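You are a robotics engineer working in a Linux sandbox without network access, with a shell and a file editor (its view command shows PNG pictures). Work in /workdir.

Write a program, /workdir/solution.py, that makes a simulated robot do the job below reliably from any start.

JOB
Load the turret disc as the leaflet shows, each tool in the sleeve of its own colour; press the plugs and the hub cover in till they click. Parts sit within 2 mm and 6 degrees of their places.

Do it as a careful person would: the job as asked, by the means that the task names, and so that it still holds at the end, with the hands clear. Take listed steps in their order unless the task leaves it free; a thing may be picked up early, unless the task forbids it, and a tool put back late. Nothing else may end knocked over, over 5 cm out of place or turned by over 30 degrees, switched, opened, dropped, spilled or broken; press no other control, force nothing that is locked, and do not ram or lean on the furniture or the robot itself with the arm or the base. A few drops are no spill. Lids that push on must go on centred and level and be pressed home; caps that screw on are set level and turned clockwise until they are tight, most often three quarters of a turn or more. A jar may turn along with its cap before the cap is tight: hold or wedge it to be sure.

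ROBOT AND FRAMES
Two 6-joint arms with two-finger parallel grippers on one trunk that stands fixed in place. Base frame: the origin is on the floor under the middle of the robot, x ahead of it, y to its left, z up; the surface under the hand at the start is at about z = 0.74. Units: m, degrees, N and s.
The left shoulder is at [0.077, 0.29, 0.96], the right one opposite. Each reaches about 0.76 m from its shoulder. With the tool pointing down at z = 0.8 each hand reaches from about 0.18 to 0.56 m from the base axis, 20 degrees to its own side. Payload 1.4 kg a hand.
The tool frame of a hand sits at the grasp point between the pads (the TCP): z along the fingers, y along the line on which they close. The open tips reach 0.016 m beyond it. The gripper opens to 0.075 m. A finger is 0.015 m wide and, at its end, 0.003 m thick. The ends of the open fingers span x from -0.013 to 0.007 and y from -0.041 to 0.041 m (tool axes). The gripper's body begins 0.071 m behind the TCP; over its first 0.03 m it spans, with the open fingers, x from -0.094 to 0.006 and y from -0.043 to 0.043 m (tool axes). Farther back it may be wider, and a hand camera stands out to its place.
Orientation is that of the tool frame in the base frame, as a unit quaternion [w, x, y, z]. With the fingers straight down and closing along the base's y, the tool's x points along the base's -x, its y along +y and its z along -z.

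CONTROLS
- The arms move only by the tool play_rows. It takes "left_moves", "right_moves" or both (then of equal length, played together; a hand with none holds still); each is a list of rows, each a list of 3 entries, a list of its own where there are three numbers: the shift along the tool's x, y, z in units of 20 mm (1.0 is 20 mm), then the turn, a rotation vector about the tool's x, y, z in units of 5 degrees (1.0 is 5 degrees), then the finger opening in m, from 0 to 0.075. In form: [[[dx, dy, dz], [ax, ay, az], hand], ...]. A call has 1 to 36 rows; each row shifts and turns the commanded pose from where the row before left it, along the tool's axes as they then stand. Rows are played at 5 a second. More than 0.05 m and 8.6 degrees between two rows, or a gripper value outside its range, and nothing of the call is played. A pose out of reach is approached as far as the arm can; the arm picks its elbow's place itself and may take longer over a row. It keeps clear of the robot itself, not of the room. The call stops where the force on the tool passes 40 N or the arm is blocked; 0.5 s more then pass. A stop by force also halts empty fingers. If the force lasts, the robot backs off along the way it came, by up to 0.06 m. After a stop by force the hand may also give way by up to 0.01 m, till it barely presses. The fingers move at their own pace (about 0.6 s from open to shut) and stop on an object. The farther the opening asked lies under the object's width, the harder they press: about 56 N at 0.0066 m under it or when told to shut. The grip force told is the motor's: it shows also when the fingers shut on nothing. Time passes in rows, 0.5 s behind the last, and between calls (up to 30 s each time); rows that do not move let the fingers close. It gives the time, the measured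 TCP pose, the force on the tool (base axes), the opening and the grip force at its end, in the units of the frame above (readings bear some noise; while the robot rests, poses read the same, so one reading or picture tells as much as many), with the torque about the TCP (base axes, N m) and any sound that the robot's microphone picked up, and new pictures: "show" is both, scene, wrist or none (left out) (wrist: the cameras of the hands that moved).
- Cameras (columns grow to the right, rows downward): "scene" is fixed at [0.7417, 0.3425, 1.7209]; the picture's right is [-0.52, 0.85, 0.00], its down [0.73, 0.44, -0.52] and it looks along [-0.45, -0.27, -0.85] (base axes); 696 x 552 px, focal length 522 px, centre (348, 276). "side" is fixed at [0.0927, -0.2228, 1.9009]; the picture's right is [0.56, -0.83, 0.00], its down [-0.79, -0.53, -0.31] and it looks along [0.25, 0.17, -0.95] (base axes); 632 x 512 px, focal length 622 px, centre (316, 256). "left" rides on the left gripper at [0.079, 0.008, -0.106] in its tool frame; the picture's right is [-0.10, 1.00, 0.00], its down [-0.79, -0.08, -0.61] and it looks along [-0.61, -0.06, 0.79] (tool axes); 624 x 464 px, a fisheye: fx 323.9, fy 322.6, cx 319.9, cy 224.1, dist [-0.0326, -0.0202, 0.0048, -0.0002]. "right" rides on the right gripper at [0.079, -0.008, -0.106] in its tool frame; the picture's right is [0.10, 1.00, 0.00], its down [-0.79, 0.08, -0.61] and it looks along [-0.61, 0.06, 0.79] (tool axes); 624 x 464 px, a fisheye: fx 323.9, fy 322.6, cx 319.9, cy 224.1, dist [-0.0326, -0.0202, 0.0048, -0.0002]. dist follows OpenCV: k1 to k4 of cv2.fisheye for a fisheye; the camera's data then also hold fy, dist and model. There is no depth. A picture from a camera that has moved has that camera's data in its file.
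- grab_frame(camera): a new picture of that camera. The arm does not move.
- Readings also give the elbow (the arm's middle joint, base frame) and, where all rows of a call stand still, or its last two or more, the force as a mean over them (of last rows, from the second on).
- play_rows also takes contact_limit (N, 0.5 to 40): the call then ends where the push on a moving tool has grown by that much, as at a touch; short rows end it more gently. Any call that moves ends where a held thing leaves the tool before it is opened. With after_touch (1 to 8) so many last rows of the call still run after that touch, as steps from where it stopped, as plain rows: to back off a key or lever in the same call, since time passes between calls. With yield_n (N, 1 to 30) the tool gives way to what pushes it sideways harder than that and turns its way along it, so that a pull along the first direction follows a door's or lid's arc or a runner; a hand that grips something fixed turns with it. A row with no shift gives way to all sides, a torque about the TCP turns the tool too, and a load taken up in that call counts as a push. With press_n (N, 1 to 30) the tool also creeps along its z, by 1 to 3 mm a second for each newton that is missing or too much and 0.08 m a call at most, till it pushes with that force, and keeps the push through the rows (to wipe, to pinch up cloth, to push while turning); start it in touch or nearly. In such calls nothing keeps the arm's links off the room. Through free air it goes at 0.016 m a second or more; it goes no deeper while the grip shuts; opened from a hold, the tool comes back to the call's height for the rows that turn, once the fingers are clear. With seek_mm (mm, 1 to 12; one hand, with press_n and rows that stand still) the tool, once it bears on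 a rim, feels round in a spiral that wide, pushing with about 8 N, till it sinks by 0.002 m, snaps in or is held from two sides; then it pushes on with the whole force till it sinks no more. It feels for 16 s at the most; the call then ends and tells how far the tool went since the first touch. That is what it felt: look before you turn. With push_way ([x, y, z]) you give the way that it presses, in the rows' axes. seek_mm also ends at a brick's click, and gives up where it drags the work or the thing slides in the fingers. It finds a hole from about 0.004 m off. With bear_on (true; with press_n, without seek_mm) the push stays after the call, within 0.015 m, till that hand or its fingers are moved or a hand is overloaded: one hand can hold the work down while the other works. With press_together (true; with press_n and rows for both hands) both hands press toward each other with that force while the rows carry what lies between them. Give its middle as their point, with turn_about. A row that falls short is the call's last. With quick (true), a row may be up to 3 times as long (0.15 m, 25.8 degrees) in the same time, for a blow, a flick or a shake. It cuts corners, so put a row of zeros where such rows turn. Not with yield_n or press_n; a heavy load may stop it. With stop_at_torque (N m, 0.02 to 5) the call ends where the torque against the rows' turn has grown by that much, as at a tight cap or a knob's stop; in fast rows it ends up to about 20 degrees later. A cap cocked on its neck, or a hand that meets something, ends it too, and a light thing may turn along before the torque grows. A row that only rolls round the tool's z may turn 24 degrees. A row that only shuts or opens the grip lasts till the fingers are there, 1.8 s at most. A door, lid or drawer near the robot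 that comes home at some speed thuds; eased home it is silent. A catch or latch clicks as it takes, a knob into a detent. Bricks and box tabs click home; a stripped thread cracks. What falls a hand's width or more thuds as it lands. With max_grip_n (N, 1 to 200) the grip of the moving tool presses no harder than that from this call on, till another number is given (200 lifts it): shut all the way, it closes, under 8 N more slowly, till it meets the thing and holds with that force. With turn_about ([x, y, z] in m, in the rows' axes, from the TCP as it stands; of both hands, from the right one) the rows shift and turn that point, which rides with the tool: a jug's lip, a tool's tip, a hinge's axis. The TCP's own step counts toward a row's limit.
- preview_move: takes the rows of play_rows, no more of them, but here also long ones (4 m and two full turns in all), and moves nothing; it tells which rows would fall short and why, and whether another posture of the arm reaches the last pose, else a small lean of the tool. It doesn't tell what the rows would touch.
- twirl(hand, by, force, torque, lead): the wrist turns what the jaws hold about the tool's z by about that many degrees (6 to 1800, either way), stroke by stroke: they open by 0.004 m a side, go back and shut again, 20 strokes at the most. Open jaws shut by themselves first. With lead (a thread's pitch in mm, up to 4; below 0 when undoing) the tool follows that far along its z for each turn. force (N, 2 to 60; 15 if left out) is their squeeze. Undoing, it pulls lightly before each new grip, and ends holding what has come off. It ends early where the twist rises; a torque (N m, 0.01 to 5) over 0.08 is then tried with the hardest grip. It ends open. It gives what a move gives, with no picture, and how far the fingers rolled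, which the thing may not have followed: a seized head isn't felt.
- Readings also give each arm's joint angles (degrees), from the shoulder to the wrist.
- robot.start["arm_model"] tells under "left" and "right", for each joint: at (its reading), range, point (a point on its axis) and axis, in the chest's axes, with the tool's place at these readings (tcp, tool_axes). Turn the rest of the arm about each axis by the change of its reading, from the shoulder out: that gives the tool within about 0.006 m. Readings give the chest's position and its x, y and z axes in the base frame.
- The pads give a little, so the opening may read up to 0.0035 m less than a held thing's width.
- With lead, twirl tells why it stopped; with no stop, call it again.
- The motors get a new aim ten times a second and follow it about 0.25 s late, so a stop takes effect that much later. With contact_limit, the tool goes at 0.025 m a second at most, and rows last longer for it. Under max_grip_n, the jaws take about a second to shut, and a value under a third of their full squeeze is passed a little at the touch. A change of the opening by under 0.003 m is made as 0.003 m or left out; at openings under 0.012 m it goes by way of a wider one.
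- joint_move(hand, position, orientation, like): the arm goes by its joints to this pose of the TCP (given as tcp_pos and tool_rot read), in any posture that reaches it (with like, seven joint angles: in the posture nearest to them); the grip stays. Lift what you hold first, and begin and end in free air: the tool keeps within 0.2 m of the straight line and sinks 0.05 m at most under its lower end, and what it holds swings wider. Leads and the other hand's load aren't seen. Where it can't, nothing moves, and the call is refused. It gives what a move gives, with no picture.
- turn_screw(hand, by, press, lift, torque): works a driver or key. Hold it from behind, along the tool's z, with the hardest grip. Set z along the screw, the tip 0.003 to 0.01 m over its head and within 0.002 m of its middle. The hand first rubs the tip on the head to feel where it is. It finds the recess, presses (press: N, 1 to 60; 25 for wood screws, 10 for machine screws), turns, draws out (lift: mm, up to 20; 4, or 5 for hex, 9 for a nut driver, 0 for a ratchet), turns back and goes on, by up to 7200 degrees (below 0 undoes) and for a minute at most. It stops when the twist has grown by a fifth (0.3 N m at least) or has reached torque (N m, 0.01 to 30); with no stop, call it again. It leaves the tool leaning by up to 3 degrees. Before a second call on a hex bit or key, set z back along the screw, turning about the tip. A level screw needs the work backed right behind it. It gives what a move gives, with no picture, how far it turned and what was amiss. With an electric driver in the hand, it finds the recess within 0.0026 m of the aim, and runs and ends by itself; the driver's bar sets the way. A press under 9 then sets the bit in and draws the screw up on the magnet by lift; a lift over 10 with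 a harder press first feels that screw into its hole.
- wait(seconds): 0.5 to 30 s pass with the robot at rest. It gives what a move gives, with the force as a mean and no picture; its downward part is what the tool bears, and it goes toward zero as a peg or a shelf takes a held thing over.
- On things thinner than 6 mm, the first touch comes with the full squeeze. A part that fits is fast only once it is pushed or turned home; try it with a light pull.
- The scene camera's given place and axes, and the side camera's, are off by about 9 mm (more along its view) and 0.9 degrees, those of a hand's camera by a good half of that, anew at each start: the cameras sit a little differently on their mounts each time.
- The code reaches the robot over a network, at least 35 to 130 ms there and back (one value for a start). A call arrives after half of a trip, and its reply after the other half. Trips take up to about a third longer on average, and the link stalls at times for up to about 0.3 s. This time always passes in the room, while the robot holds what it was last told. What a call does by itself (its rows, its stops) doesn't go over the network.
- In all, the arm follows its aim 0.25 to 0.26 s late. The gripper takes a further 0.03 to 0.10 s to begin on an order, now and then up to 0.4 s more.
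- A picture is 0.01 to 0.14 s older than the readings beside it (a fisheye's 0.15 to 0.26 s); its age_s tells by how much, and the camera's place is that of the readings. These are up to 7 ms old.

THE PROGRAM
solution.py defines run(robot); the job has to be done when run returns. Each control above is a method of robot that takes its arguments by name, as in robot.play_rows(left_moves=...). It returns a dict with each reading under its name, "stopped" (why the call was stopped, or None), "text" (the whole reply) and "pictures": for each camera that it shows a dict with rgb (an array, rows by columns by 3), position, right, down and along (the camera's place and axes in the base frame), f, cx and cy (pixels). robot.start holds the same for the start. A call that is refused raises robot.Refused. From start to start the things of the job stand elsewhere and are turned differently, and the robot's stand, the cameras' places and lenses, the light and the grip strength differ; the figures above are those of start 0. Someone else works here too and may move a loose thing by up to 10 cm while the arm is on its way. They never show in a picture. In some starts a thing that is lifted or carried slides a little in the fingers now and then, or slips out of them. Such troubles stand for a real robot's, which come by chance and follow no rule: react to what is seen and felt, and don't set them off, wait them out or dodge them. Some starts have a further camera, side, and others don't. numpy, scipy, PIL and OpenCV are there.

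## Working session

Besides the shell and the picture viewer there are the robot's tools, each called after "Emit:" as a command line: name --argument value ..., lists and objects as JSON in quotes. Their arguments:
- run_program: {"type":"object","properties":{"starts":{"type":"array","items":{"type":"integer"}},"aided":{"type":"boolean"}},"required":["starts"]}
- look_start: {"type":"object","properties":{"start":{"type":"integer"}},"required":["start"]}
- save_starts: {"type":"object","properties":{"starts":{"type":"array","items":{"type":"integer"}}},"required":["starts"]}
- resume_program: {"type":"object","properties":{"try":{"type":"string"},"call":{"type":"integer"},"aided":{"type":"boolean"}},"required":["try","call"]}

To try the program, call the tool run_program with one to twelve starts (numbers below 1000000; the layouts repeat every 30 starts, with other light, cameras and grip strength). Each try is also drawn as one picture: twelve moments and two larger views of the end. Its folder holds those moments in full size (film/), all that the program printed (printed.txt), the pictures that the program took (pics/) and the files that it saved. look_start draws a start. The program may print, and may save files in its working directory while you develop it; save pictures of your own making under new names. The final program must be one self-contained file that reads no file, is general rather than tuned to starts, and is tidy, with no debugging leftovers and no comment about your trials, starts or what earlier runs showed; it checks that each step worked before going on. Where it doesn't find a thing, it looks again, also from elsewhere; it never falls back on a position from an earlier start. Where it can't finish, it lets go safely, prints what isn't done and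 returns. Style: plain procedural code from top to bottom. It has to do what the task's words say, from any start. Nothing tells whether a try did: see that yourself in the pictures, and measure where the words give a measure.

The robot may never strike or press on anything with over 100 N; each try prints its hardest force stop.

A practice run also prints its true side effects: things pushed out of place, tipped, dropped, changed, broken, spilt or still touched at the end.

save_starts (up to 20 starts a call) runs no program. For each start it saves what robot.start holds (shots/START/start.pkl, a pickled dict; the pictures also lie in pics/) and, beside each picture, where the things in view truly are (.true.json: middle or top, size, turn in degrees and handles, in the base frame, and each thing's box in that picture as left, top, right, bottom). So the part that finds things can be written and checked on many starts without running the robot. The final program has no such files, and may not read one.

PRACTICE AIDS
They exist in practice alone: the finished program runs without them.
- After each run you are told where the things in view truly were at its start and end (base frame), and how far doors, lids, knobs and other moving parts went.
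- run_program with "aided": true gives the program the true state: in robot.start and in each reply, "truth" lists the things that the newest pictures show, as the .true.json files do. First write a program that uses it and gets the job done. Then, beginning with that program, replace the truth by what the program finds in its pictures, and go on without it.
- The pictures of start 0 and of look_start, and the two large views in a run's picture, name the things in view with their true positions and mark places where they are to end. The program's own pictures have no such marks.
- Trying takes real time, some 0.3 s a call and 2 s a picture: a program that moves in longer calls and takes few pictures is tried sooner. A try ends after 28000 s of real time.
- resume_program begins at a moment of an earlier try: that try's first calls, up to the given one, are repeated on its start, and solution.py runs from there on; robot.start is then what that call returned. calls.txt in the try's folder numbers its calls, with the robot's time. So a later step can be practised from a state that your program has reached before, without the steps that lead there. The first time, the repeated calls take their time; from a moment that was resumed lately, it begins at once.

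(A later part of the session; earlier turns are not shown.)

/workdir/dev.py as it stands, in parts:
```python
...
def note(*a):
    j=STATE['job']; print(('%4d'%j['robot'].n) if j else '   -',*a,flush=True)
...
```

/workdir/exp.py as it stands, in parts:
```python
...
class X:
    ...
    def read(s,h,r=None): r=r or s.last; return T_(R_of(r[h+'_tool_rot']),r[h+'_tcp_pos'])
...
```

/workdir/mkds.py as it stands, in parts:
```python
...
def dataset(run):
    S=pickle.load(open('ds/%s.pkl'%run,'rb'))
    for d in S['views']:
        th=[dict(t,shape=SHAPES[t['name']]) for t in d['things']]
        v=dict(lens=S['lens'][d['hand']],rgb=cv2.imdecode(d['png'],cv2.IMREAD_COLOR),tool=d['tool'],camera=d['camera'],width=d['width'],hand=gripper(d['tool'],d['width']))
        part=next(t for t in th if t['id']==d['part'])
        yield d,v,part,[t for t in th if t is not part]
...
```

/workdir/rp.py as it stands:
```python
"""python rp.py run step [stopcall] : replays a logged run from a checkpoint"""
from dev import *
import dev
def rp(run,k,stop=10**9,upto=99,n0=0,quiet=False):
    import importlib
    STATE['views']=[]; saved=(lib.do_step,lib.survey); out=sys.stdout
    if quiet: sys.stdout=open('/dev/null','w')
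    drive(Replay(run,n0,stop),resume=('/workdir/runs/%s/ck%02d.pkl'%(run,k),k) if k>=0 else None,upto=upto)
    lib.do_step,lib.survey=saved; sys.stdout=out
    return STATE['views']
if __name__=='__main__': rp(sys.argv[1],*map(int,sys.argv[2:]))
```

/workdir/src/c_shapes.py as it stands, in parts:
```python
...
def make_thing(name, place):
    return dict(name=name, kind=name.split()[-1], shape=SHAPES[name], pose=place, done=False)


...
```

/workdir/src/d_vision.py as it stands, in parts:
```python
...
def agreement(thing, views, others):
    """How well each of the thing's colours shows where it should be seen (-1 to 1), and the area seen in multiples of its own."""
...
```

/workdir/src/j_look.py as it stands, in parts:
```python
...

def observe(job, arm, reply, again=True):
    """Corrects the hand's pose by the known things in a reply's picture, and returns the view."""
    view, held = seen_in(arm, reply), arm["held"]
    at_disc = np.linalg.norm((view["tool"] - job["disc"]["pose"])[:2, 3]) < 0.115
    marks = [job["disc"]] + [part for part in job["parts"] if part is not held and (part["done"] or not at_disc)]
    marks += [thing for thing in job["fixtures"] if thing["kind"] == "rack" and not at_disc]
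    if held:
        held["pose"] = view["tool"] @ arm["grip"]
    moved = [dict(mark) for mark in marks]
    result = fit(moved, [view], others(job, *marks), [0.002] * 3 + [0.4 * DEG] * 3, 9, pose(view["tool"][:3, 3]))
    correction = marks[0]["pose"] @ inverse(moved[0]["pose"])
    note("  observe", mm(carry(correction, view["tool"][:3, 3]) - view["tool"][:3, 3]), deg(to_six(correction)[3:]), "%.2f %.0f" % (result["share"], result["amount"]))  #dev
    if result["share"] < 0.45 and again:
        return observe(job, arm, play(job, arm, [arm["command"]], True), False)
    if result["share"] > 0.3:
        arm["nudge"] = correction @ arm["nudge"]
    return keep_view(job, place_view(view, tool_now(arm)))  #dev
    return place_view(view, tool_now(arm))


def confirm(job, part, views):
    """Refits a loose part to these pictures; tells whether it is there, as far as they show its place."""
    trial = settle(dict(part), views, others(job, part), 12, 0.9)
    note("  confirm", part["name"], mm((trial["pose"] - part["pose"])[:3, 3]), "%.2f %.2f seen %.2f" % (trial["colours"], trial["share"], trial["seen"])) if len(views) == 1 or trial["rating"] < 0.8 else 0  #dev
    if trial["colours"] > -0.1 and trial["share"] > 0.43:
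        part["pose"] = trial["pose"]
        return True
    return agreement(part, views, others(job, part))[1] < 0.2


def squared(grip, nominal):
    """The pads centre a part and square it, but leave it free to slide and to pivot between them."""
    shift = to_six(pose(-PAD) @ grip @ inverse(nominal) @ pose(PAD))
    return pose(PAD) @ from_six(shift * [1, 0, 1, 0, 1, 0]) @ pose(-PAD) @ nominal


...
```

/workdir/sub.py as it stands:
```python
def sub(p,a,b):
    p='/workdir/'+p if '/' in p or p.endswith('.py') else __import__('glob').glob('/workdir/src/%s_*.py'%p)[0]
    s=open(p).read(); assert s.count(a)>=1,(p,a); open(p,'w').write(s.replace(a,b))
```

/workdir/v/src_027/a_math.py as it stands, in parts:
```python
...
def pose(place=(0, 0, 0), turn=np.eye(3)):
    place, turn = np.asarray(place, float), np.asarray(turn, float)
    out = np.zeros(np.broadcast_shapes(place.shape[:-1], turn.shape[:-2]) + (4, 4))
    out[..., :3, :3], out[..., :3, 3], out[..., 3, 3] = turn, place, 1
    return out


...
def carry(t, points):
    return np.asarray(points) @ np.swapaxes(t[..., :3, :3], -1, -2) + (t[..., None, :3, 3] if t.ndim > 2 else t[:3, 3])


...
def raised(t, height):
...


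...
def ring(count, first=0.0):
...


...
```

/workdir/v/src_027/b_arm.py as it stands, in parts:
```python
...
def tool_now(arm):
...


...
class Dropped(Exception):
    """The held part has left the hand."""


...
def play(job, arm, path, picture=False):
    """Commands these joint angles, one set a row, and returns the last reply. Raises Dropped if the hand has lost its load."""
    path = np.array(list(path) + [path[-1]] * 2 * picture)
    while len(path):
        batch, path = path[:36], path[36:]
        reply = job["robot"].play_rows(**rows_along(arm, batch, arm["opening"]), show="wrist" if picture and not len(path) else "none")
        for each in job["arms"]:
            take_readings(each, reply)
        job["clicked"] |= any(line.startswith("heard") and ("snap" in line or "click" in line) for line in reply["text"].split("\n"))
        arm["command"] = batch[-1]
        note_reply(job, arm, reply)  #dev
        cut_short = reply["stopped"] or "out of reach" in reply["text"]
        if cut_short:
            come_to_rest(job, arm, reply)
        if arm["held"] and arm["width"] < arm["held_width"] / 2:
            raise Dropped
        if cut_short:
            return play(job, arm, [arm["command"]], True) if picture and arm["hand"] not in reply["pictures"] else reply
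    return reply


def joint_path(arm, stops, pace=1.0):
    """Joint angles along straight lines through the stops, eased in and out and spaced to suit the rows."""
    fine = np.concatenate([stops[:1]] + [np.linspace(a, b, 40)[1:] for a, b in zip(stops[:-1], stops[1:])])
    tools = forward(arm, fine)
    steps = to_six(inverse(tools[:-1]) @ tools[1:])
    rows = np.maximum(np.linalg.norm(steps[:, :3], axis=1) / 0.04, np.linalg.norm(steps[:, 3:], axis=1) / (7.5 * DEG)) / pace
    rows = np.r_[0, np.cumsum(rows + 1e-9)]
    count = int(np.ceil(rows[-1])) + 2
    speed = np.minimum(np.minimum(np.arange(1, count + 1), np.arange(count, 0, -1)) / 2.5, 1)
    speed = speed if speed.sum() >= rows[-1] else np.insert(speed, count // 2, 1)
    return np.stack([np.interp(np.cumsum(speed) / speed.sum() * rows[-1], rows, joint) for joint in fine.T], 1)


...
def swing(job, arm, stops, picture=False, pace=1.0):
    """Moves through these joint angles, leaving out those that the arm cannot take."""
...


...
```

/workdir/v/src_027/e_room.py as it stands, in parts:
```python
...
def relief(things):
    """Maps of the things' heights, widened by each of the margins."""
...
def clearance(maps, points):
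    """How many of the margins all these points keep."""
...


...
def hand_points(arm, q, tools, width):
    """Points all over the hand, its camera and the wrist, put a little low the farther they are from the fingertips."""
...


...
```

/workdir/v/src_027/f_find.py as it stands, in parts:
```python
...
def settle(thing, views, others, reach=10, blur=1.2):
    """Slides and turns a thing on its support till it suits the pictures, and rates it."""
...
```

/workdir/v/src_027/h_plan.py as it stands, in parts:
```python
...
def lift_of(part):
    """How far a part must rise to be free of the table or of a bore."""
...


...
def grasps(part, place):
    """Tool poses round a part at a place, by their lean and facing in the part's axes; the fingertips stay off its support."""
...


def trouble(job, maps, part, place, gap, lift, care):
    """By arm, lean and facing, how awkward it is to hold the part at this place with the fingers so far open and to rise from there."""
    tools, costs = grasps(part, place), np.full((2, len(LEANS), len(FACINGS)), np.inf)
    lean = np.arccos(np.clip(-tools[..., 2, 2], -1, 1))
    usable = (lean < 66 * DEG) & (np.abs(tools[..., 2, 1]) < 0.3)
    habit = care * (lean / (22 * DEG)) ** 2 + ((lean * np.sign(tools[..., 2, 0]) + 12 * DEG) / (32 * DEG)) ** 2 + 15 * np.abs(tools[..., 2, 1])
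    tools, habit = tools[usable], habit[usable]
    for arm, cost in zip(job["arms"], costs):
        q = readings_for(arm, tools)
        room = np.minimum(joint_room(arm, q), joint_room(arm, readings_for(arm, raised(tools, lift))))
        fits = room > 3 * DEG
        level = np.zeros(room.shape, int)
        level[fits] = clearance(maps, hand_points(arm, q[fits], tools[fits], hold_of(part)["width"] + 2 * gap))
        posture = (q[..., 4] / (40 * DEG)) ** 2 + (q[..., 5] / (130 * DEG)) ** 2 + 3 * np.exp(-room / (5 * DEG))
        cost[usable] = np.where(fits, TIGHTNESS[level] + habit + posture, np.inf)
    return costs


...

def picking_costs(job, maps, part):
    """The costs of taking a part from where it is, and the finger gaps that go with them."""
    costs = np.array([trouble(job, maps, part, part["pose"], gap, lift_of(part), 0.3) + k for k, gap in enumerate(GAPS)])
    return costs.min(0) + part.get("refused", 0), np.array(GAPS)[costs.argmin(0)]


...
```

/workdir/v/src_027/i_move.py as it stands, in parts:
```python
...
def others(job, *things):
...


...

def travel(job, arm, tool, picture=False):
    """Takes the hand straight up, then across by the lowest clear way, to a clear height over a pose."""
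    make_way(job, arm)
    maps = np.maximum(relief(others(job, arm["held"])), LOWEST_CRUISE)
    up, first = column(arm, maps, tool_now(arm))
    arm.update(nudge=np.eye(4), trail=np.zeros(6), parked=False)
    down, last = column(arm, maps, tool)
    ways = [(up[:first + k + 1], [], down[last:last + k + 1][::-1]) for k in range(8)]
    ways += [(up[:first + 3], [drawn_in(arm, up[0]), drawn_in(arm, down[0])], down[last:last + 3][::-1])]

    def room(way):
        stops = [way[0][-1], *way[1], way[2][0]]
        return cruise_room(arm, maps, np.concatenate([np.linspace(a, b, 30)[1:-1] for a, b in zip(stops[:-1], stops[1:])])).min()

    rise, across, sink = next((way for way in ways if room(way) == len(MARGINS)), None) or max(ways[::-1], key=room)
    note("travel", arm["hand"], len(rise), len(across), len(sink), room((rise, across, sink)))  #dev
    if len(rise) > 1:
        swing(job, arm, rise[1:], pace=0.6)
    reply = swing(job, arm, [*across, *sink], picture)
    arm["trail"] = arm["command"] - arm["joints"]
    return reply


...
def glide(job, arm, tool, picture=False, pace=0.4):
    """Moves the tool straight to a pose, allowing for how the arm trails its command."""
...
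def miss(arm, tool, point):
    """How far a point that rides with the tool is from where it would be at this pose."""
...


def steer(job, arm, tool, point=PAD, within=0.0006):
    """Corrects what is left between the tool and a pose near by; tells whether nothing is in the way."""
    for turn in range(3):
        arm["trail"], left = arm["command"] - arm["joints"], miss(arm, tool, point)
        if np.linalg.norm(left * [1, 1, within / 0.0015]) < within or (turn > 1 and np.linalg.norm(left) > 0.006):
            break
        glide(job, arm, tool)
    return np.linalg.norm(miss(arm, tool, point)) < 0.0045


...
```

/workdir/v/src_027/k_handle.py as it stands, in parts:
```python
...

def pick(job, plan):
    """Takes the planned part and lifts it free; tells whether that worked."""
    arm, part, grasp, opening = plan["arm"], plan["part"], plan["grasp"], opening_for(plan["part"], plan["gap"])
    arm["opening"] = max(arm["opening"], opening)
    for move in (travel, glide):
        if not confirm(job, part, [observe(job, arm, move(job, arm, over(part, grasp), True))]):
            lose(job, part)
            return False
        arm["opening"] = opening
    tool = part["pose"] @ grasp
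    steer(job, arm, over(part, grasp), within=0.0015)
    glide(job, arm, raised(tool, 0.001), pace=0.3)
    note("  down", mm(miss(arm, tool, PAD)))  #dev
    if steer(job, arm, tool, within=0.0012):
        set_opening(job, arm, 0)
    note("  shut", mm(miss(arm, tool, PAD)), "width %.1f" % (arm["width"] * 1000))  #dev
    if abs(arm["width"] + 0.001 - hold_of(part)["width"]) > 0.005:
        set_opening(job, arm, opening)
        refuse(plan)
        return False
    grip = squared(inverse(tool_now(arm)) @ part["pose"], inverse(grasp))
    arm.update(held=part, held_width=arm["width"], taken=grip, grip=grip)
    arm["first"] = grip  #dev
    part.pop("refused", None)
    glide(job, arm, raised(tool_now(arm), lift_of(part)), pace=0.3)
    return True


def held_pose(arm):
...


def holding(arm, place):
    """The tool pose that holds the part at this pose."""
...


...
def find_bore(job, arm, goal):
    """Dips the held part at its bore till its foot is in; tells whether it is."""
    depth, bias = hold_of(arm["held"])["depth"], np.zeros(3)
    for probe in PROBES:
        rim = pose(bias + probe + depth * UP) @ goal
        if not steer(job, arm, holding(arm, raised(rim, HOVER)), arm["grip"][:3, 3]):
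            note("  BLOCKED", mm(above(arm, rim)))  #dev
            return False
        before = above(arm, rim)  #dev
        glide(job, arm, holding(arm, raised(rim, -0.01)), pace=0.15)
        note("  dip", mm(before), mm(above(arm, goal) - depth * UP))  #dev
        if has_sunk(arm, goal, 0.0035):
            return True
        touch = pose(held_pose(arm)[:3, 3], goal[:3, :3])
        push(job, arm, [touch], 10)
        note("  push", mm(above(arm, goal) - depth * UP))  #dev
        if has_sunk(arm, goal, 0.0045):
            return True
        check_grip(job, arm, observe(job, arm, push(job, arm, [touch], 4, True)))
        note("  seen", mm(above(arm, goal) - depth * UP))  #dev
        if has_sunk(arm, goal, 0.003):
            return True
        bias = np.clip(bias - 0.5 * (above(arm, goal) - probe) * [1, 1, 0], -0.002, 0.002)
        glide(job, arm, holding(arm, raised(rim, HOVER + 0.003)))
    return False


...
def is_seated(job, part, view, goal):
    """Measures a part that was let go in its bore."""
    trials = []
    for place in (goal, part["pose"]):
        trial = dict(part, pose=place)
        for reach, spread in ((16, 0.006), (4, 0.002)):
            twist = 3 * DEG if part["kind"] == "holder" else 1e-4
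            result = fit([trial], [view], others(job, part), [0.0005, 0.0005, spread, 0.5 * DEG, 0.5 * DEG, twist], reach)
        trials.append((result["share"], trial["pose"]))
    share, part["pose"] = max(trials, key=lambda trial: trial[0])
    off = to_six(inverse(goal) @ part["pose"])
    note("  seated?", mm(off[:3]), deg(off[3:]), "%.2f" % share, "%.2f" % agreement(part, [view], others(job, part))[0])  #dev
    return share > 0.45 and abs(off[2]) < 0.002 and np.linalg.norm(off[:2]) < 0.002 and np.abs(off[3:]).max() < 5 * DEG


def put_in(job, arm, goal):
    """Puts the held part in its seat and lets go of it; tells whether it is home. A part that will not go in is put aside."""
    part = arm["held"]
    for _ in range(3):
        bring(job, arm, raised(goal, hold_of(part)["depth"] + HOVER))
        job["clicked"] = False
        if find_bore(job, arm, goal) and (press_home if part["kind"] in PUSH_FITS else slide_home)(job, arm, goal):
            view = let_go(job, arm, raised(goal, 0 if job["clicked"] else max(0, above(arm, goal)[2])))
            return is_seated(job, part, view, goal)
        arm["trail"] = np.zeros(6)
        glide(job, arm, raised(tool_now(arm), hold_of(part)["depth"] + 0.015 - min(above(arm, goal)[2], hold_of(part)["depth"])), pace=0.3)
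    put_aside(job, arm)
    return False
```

View /workdir/v/m.png

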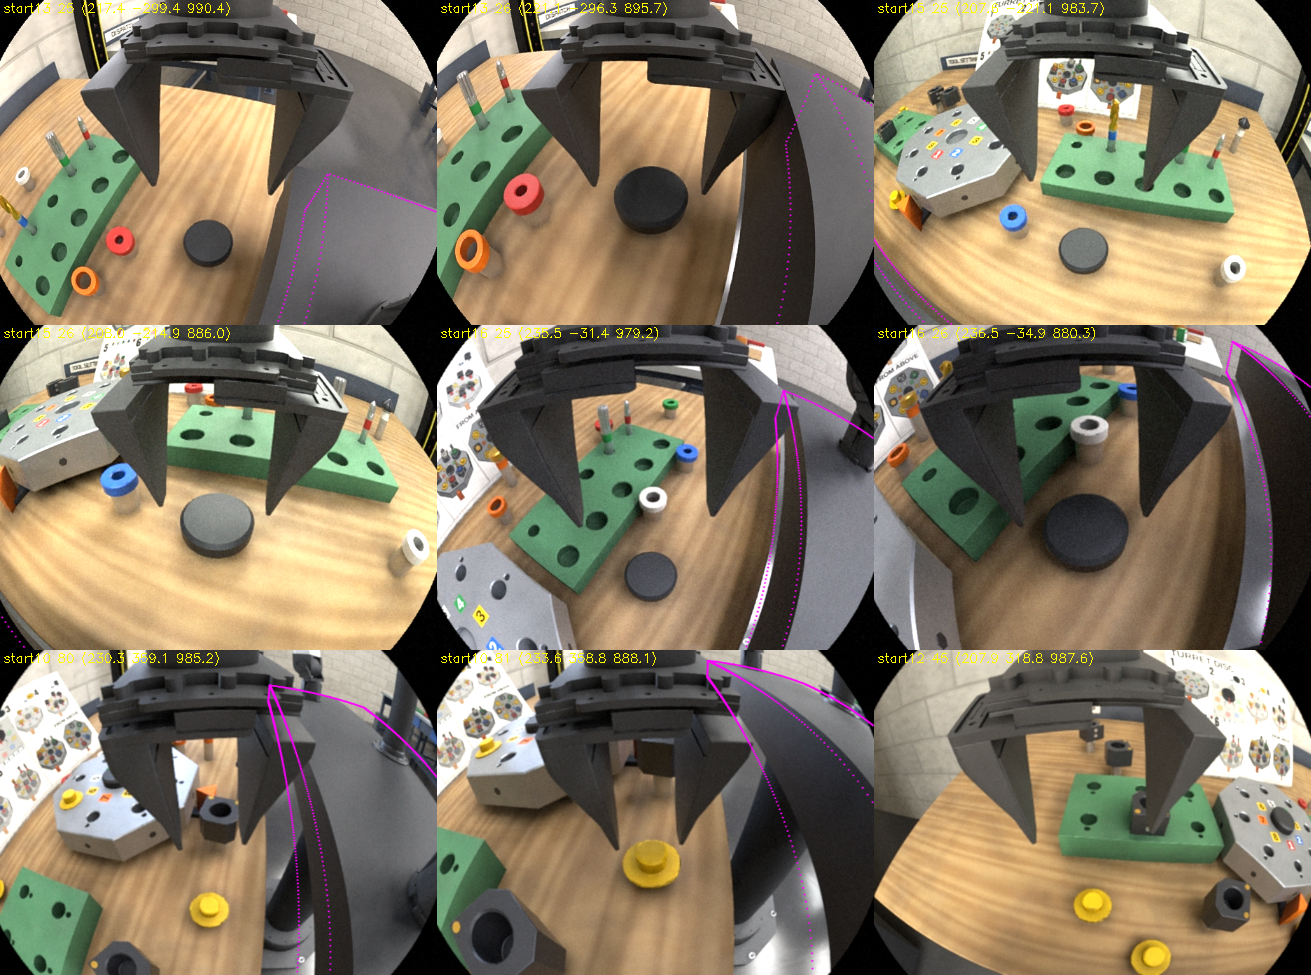

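```bash
cd /workdir; export OMP_NUM_THREADS=1 OPENBLAS_NUM_THREADS=1
python - <<'E'
from sub import sub
# joint speed cap, dropped, stopped flag
sub('b','''    rows = np.maximum(np.linalg.norm(steps[:, :3], axis=1) / 0.04, np.linalg.norm(steps[:, 3:], axis=1) / (7.5 * DEG)) / pace
''','''    rows = np.maximum(np.linalg.norm(steps[:, :3], axis=1) / 0.04, np.linalg.norm(steps[:, 3:], axis=1) / (7.5 * DEG)) / pace
    rows = np.maximum(rows, np.abs(np.diff(fine[:, 1:4], axis=0)).max(1) / (5.5 * DEG))
''')
sub('b','''        if arm["held"] and arm["width"] < arm["held_width"] / 2:
            raise Dropped
        if cut_short:
            return play(job, arm, [arm["command"]], True) if picture and arm["hand"] not in reply["pictures"] else reply
''','''        if arm["held"] and (arm["width"] < arm["held_width"] / 2 or "left the tool" in reply["text"]):
            raise Dropped
        if cut_short:
            return dict(play(job, arm, [arm["command"]], True), stopped=reply["stopped"]) if picture else reply
''')
sub('b','''"""The held part has left the hand."""''','''"""The held part has left the hand, or has caught on something and must be let go."""''')
sub('i','''def travel(job, arm, tool, picture=False):
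    """Takes the hand straight up, then across by the lowest clear way, to a clear height over a pose."""''',
'''def travel(job, arm, tool, picture=False, spare=0.0):
    """Takes the hand straight up, then across by the lowest clear way, to a clear height over a pose; higher if it is blocked."""''')
sub('i','LOWEST_CRUISE)\n','LOWEST_CRUISE) + spare\n')
sub('i','''    if len(rise) > 1:
        swing(job, arm, rise[1:], pace=0.6)
    reply = swing(job, arm, [*across, *sink], picture)
    arm["trail"] = arm["command"] - arm["joints"]
    return reply
''','''    if len(rise) > 1 and swing(job, arm, rise[1:], pace=0.6)["stopped"] and arm["held"]:
        raise Dropped
    reply = swing(job, arm, [*across, *sink], picture)
    arm["trail"] = arm["command"] - arm["joints"]
    return travel(job, arm, tool, picture, 0.06) if reply["stopped"] and not spare else reply
''')
sub('i','''    """Corrects what is left between the tool and a pose near by; tells whether nothing is in the way."""''','''    """Corrects what is left between the tool and a pose near by; returns what is then still left."""''')
sub('i','''    return np.linalg.norm(miss(arm, tool, point)) < 0.0045''','''    return miss(arm, tool, point)''')
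sub('k','''    if steer(job, arm, tool, within=0.0012):''','''    if np.linalg.norm(steer(job, arm, tool, within=0.0012)) < 0.005:''')
sub('k','''        if not steer(job, arm, holding(arm, raised(rim, HOVER)), arm["grip"][:3, 3]):''','''        if np.linalg.norm(steer(job, arm, holding(arm, raised(rim, HOVER)), arm["grip"][:3, 3]) * [1, 1, 0.5]) > 0.005:''')
sub('k','for _ in range(3):\n        bring','for _ in range(2):\n        bring')
sub('k','abs(off[2]) < 0.002 and','abs(off[2]) < 0.0025 and')
# observe
sub('j','def observe(job, arm, reply, again=True):','def observe(job, arm, reply, afresh=False):')
sub('j','''    result = fit(moved, [view], others(job, *marks), [0.002] * 3 + [0.4 * DEG] * 3, 9, pose(view["tool"][:3, 3]))''',
'''    shift, reach = (0.004, 18) if afresh else (0.002, 9)
    result = fit(moved, [view], others(job, *marks), [shift] * 3 + [0.4 * DEG] * 3, reach, pose(view["tool"][:3, 3]))''')
sub('j','''    if result["share"] < 0.45 and again:
        return observe(job, arm, play(job, arm, [arm["command"]], True), False)
    if result["share"] > 0.3:''','''    if result["share"] < 0.5 and not afresh:
        arm["nudge"] = np.eye(4)
        return observe(job, arm, play(job, arm, [arm["command"]], True), True)
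    if result["share"] > 0.35:''')
# confirm
s=open('src/j_look.py').read(); a=s.index('def confirm('); b=s.index('def squared')
s=s[:a]+'''def presence(job, part, views):
    """How well a part's colours show at its place, and how much of it is in sure sight, clear of the platform's edge."""
    return agreement(part, views, others(job, part) + [make_thing("platform", pose([0.015, 0, TABLE]))])


def confirm(job, part, views):
    """Refits a loose part to these pictures; tells whether it is there, as far as they show its place."""
    if presence(job, part, views)[1] < 0.2:
        note("  confirm", part["name"], "HIDDEN") if len(views) == 1 else 0  #dev
        return True
    trial = settle(dict(part), views, others(job, part), 12, 0.9)
    note("  confirm", part["name"], mm((trial["pose"] - part["pose"])[:3, 3]), "%.2f %.2f seen %.2f" % (trial["colours"], trial["share"], trial["seen"])) if len(views) == 1 or trial["rating"] < 0.8 else 0  #dev
    there = trial["colours"] > -0.1 and trial["share"] > 0.43
    if there:
        part["pose"] = trial["pose"]
    return there


def moved_away(job, view):
    """The loose parts near the hand whose places are plainly empty."""
    near = [part for part in job["parts"] if not part["done"] and np.linalg.norm((part["pose"] - view["tool"])[:2, 3]) < 0.17]
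    return [part for part in near for colours, seen in [presence(job, part, [view])] if colours < -0.55 and seen > 0.4]


'''+s[b:]
open('src/j_look.py','w').write(s)
# plan: line of sight
sub('h','''def picking_costs(job, maps, part):''','''def is_hidden(arm, maps, part):
    """By lean and facing, whether something stands between the hand's camera and the part just before the grasp."""
    middle = carry(part["pose"], part["shape"]["middle"])
    eyes = (raised(grasps(part, part["pose"]), 0.02) @ arm["mount"])[..., None, :3, 3]
    return clearance(maps, middle + np.linspace(0.2, 1, 20)[:, None] * (eyes - middle)) < 3


def picking_costs(job, maps, part):''')
sub('h','''    return costs.min(0) + part.get("refused", 0), np.array(GAPS)[costs.argmin(0)]''','''    blind = np.array([is_hidden(arm, maps, part) for arm in job["arms"]])
    return costs.min(0) + 3 * blind + part.get("refused", 0), np.array(GAPS)[costs.argmin(0)]''')
sub('h','''+ 3 * np.exp(-room / (5 * DEG))''','''+ 3 * np.exp(-room / (5 * DEG))
        posture += care * 3 * np.exp((STRAIGHTEST - q[..., 2]) / (10 * DEG))''')
# way out
sub('k','''def pick(job, plan):''','''def way_out(job, arm):
    """A small step away from what stands close beside the part just taken, so that it does not catch as it rises."""
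    tool, steps = tool_now(arm), np.concatenate([np.zeros((1, 3)), 0.005 * ring(8), 0.01 * ring(12)]) + 0.002 * UP
    points = np.concatenate([carry(held_pose(arm), arm["held"]["shape"]["corners"]) + 0.004 * UP, hand_points(arm, arm["joints"], tool, arm["width"])])
    best = np.minimum(clearance(relief(others(job, arm["held"])), points + steps[:, None]), 4).argmax()
    note("  way out", mm(steps[best])) if best else 0  #dev
    return [pose(steps[best]) @ tool] if best else []


def pick(job, plan):''')
sub('k','''    glide(job, arm, raised(tool_now(arm), lift_of(part)), pace=0.3)
    return True''','''    for aside in way_out(job, arm):
        glide(job, arm, aside, pace=0.2)
    glide(job, arm, raised(tool_now(arm), lift_of(part)), pace=0.3)
    return True''')
E
cat > t44.py <<'E'
from mkds import *
out=[]
for s in map(int,sys.argv[1:]):
    for d,v,part,rest in dataset('027_start%d'%s):
        if d['kind']!='confirm': continue
        for t in rest:
            if t['name'] in PARTS and not t['done'] and np.linalg.norm((t['pose']-v['tool'])[:2,3])<0.17:
                c,a=agreement(t,[v],[u for u in rest+[part] if u is not t]+[make_thing("platform", pose([0.015, 0, TABLE]))])
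                if a>0.3: out.append((round(c,2),round(a,2),s,d['n'],t['name']))
print(len(out)); [print(*x) for x in sorted(out)[:16]]
E
python t44.py 7 10 11 12 13 15 16 18
```

```text
431
-0.86 0.7 12 69 holder
-0.21 0.46 10 81 holder
-0.19 0.69 7 342 green tool
0.03 1.31 16 696 red tool
0.05 0.69 11 124 holder
0.06 2.32 16 649 red tool
0.11 0.57 11 335 blue tool
0.12 2.66 16 696 green tool
0.16 2.34 11 381 green tool
0.19 0.7 18 49 holder
0.19 1.59 10 253 green sleeve
0.22 1.88 11 50 green sleeve
0.23 0.43 18 49 holder
0.23 0.67 11 334 blue tool
0.23 0.72 18 90 blue sleeve
0.23 0.95 10 80 holder
```

```bash
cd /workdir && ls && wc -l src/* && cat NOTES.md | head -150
```

```text
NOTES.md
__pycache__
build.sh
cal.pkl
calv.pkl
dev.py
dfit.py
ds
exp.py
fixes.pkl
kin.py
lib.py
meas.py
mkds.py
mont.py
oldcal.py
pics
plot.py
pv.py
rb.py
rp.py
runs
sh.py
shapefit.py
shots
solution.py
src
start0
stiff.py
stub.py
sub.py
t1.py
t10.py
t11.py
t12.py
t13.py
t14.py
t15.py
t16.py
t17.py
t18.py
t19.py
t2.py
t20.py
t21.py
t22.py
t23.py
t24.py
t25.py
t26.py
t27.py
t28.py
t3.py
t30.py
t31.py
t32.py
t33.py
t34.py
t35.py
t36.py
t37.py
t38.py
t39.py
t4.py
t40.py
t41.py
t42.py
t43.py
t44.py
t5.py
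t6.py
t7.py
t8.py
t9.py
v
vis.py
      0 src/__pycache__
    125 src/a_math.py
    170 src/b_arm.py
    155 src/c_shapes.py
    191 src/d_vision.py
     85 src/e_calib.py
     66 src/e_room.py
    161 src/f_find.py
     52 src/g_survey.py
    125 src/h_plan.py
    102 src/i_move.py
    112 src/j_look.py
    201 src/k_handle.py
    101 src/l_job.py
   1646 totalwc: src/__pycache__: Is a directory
```

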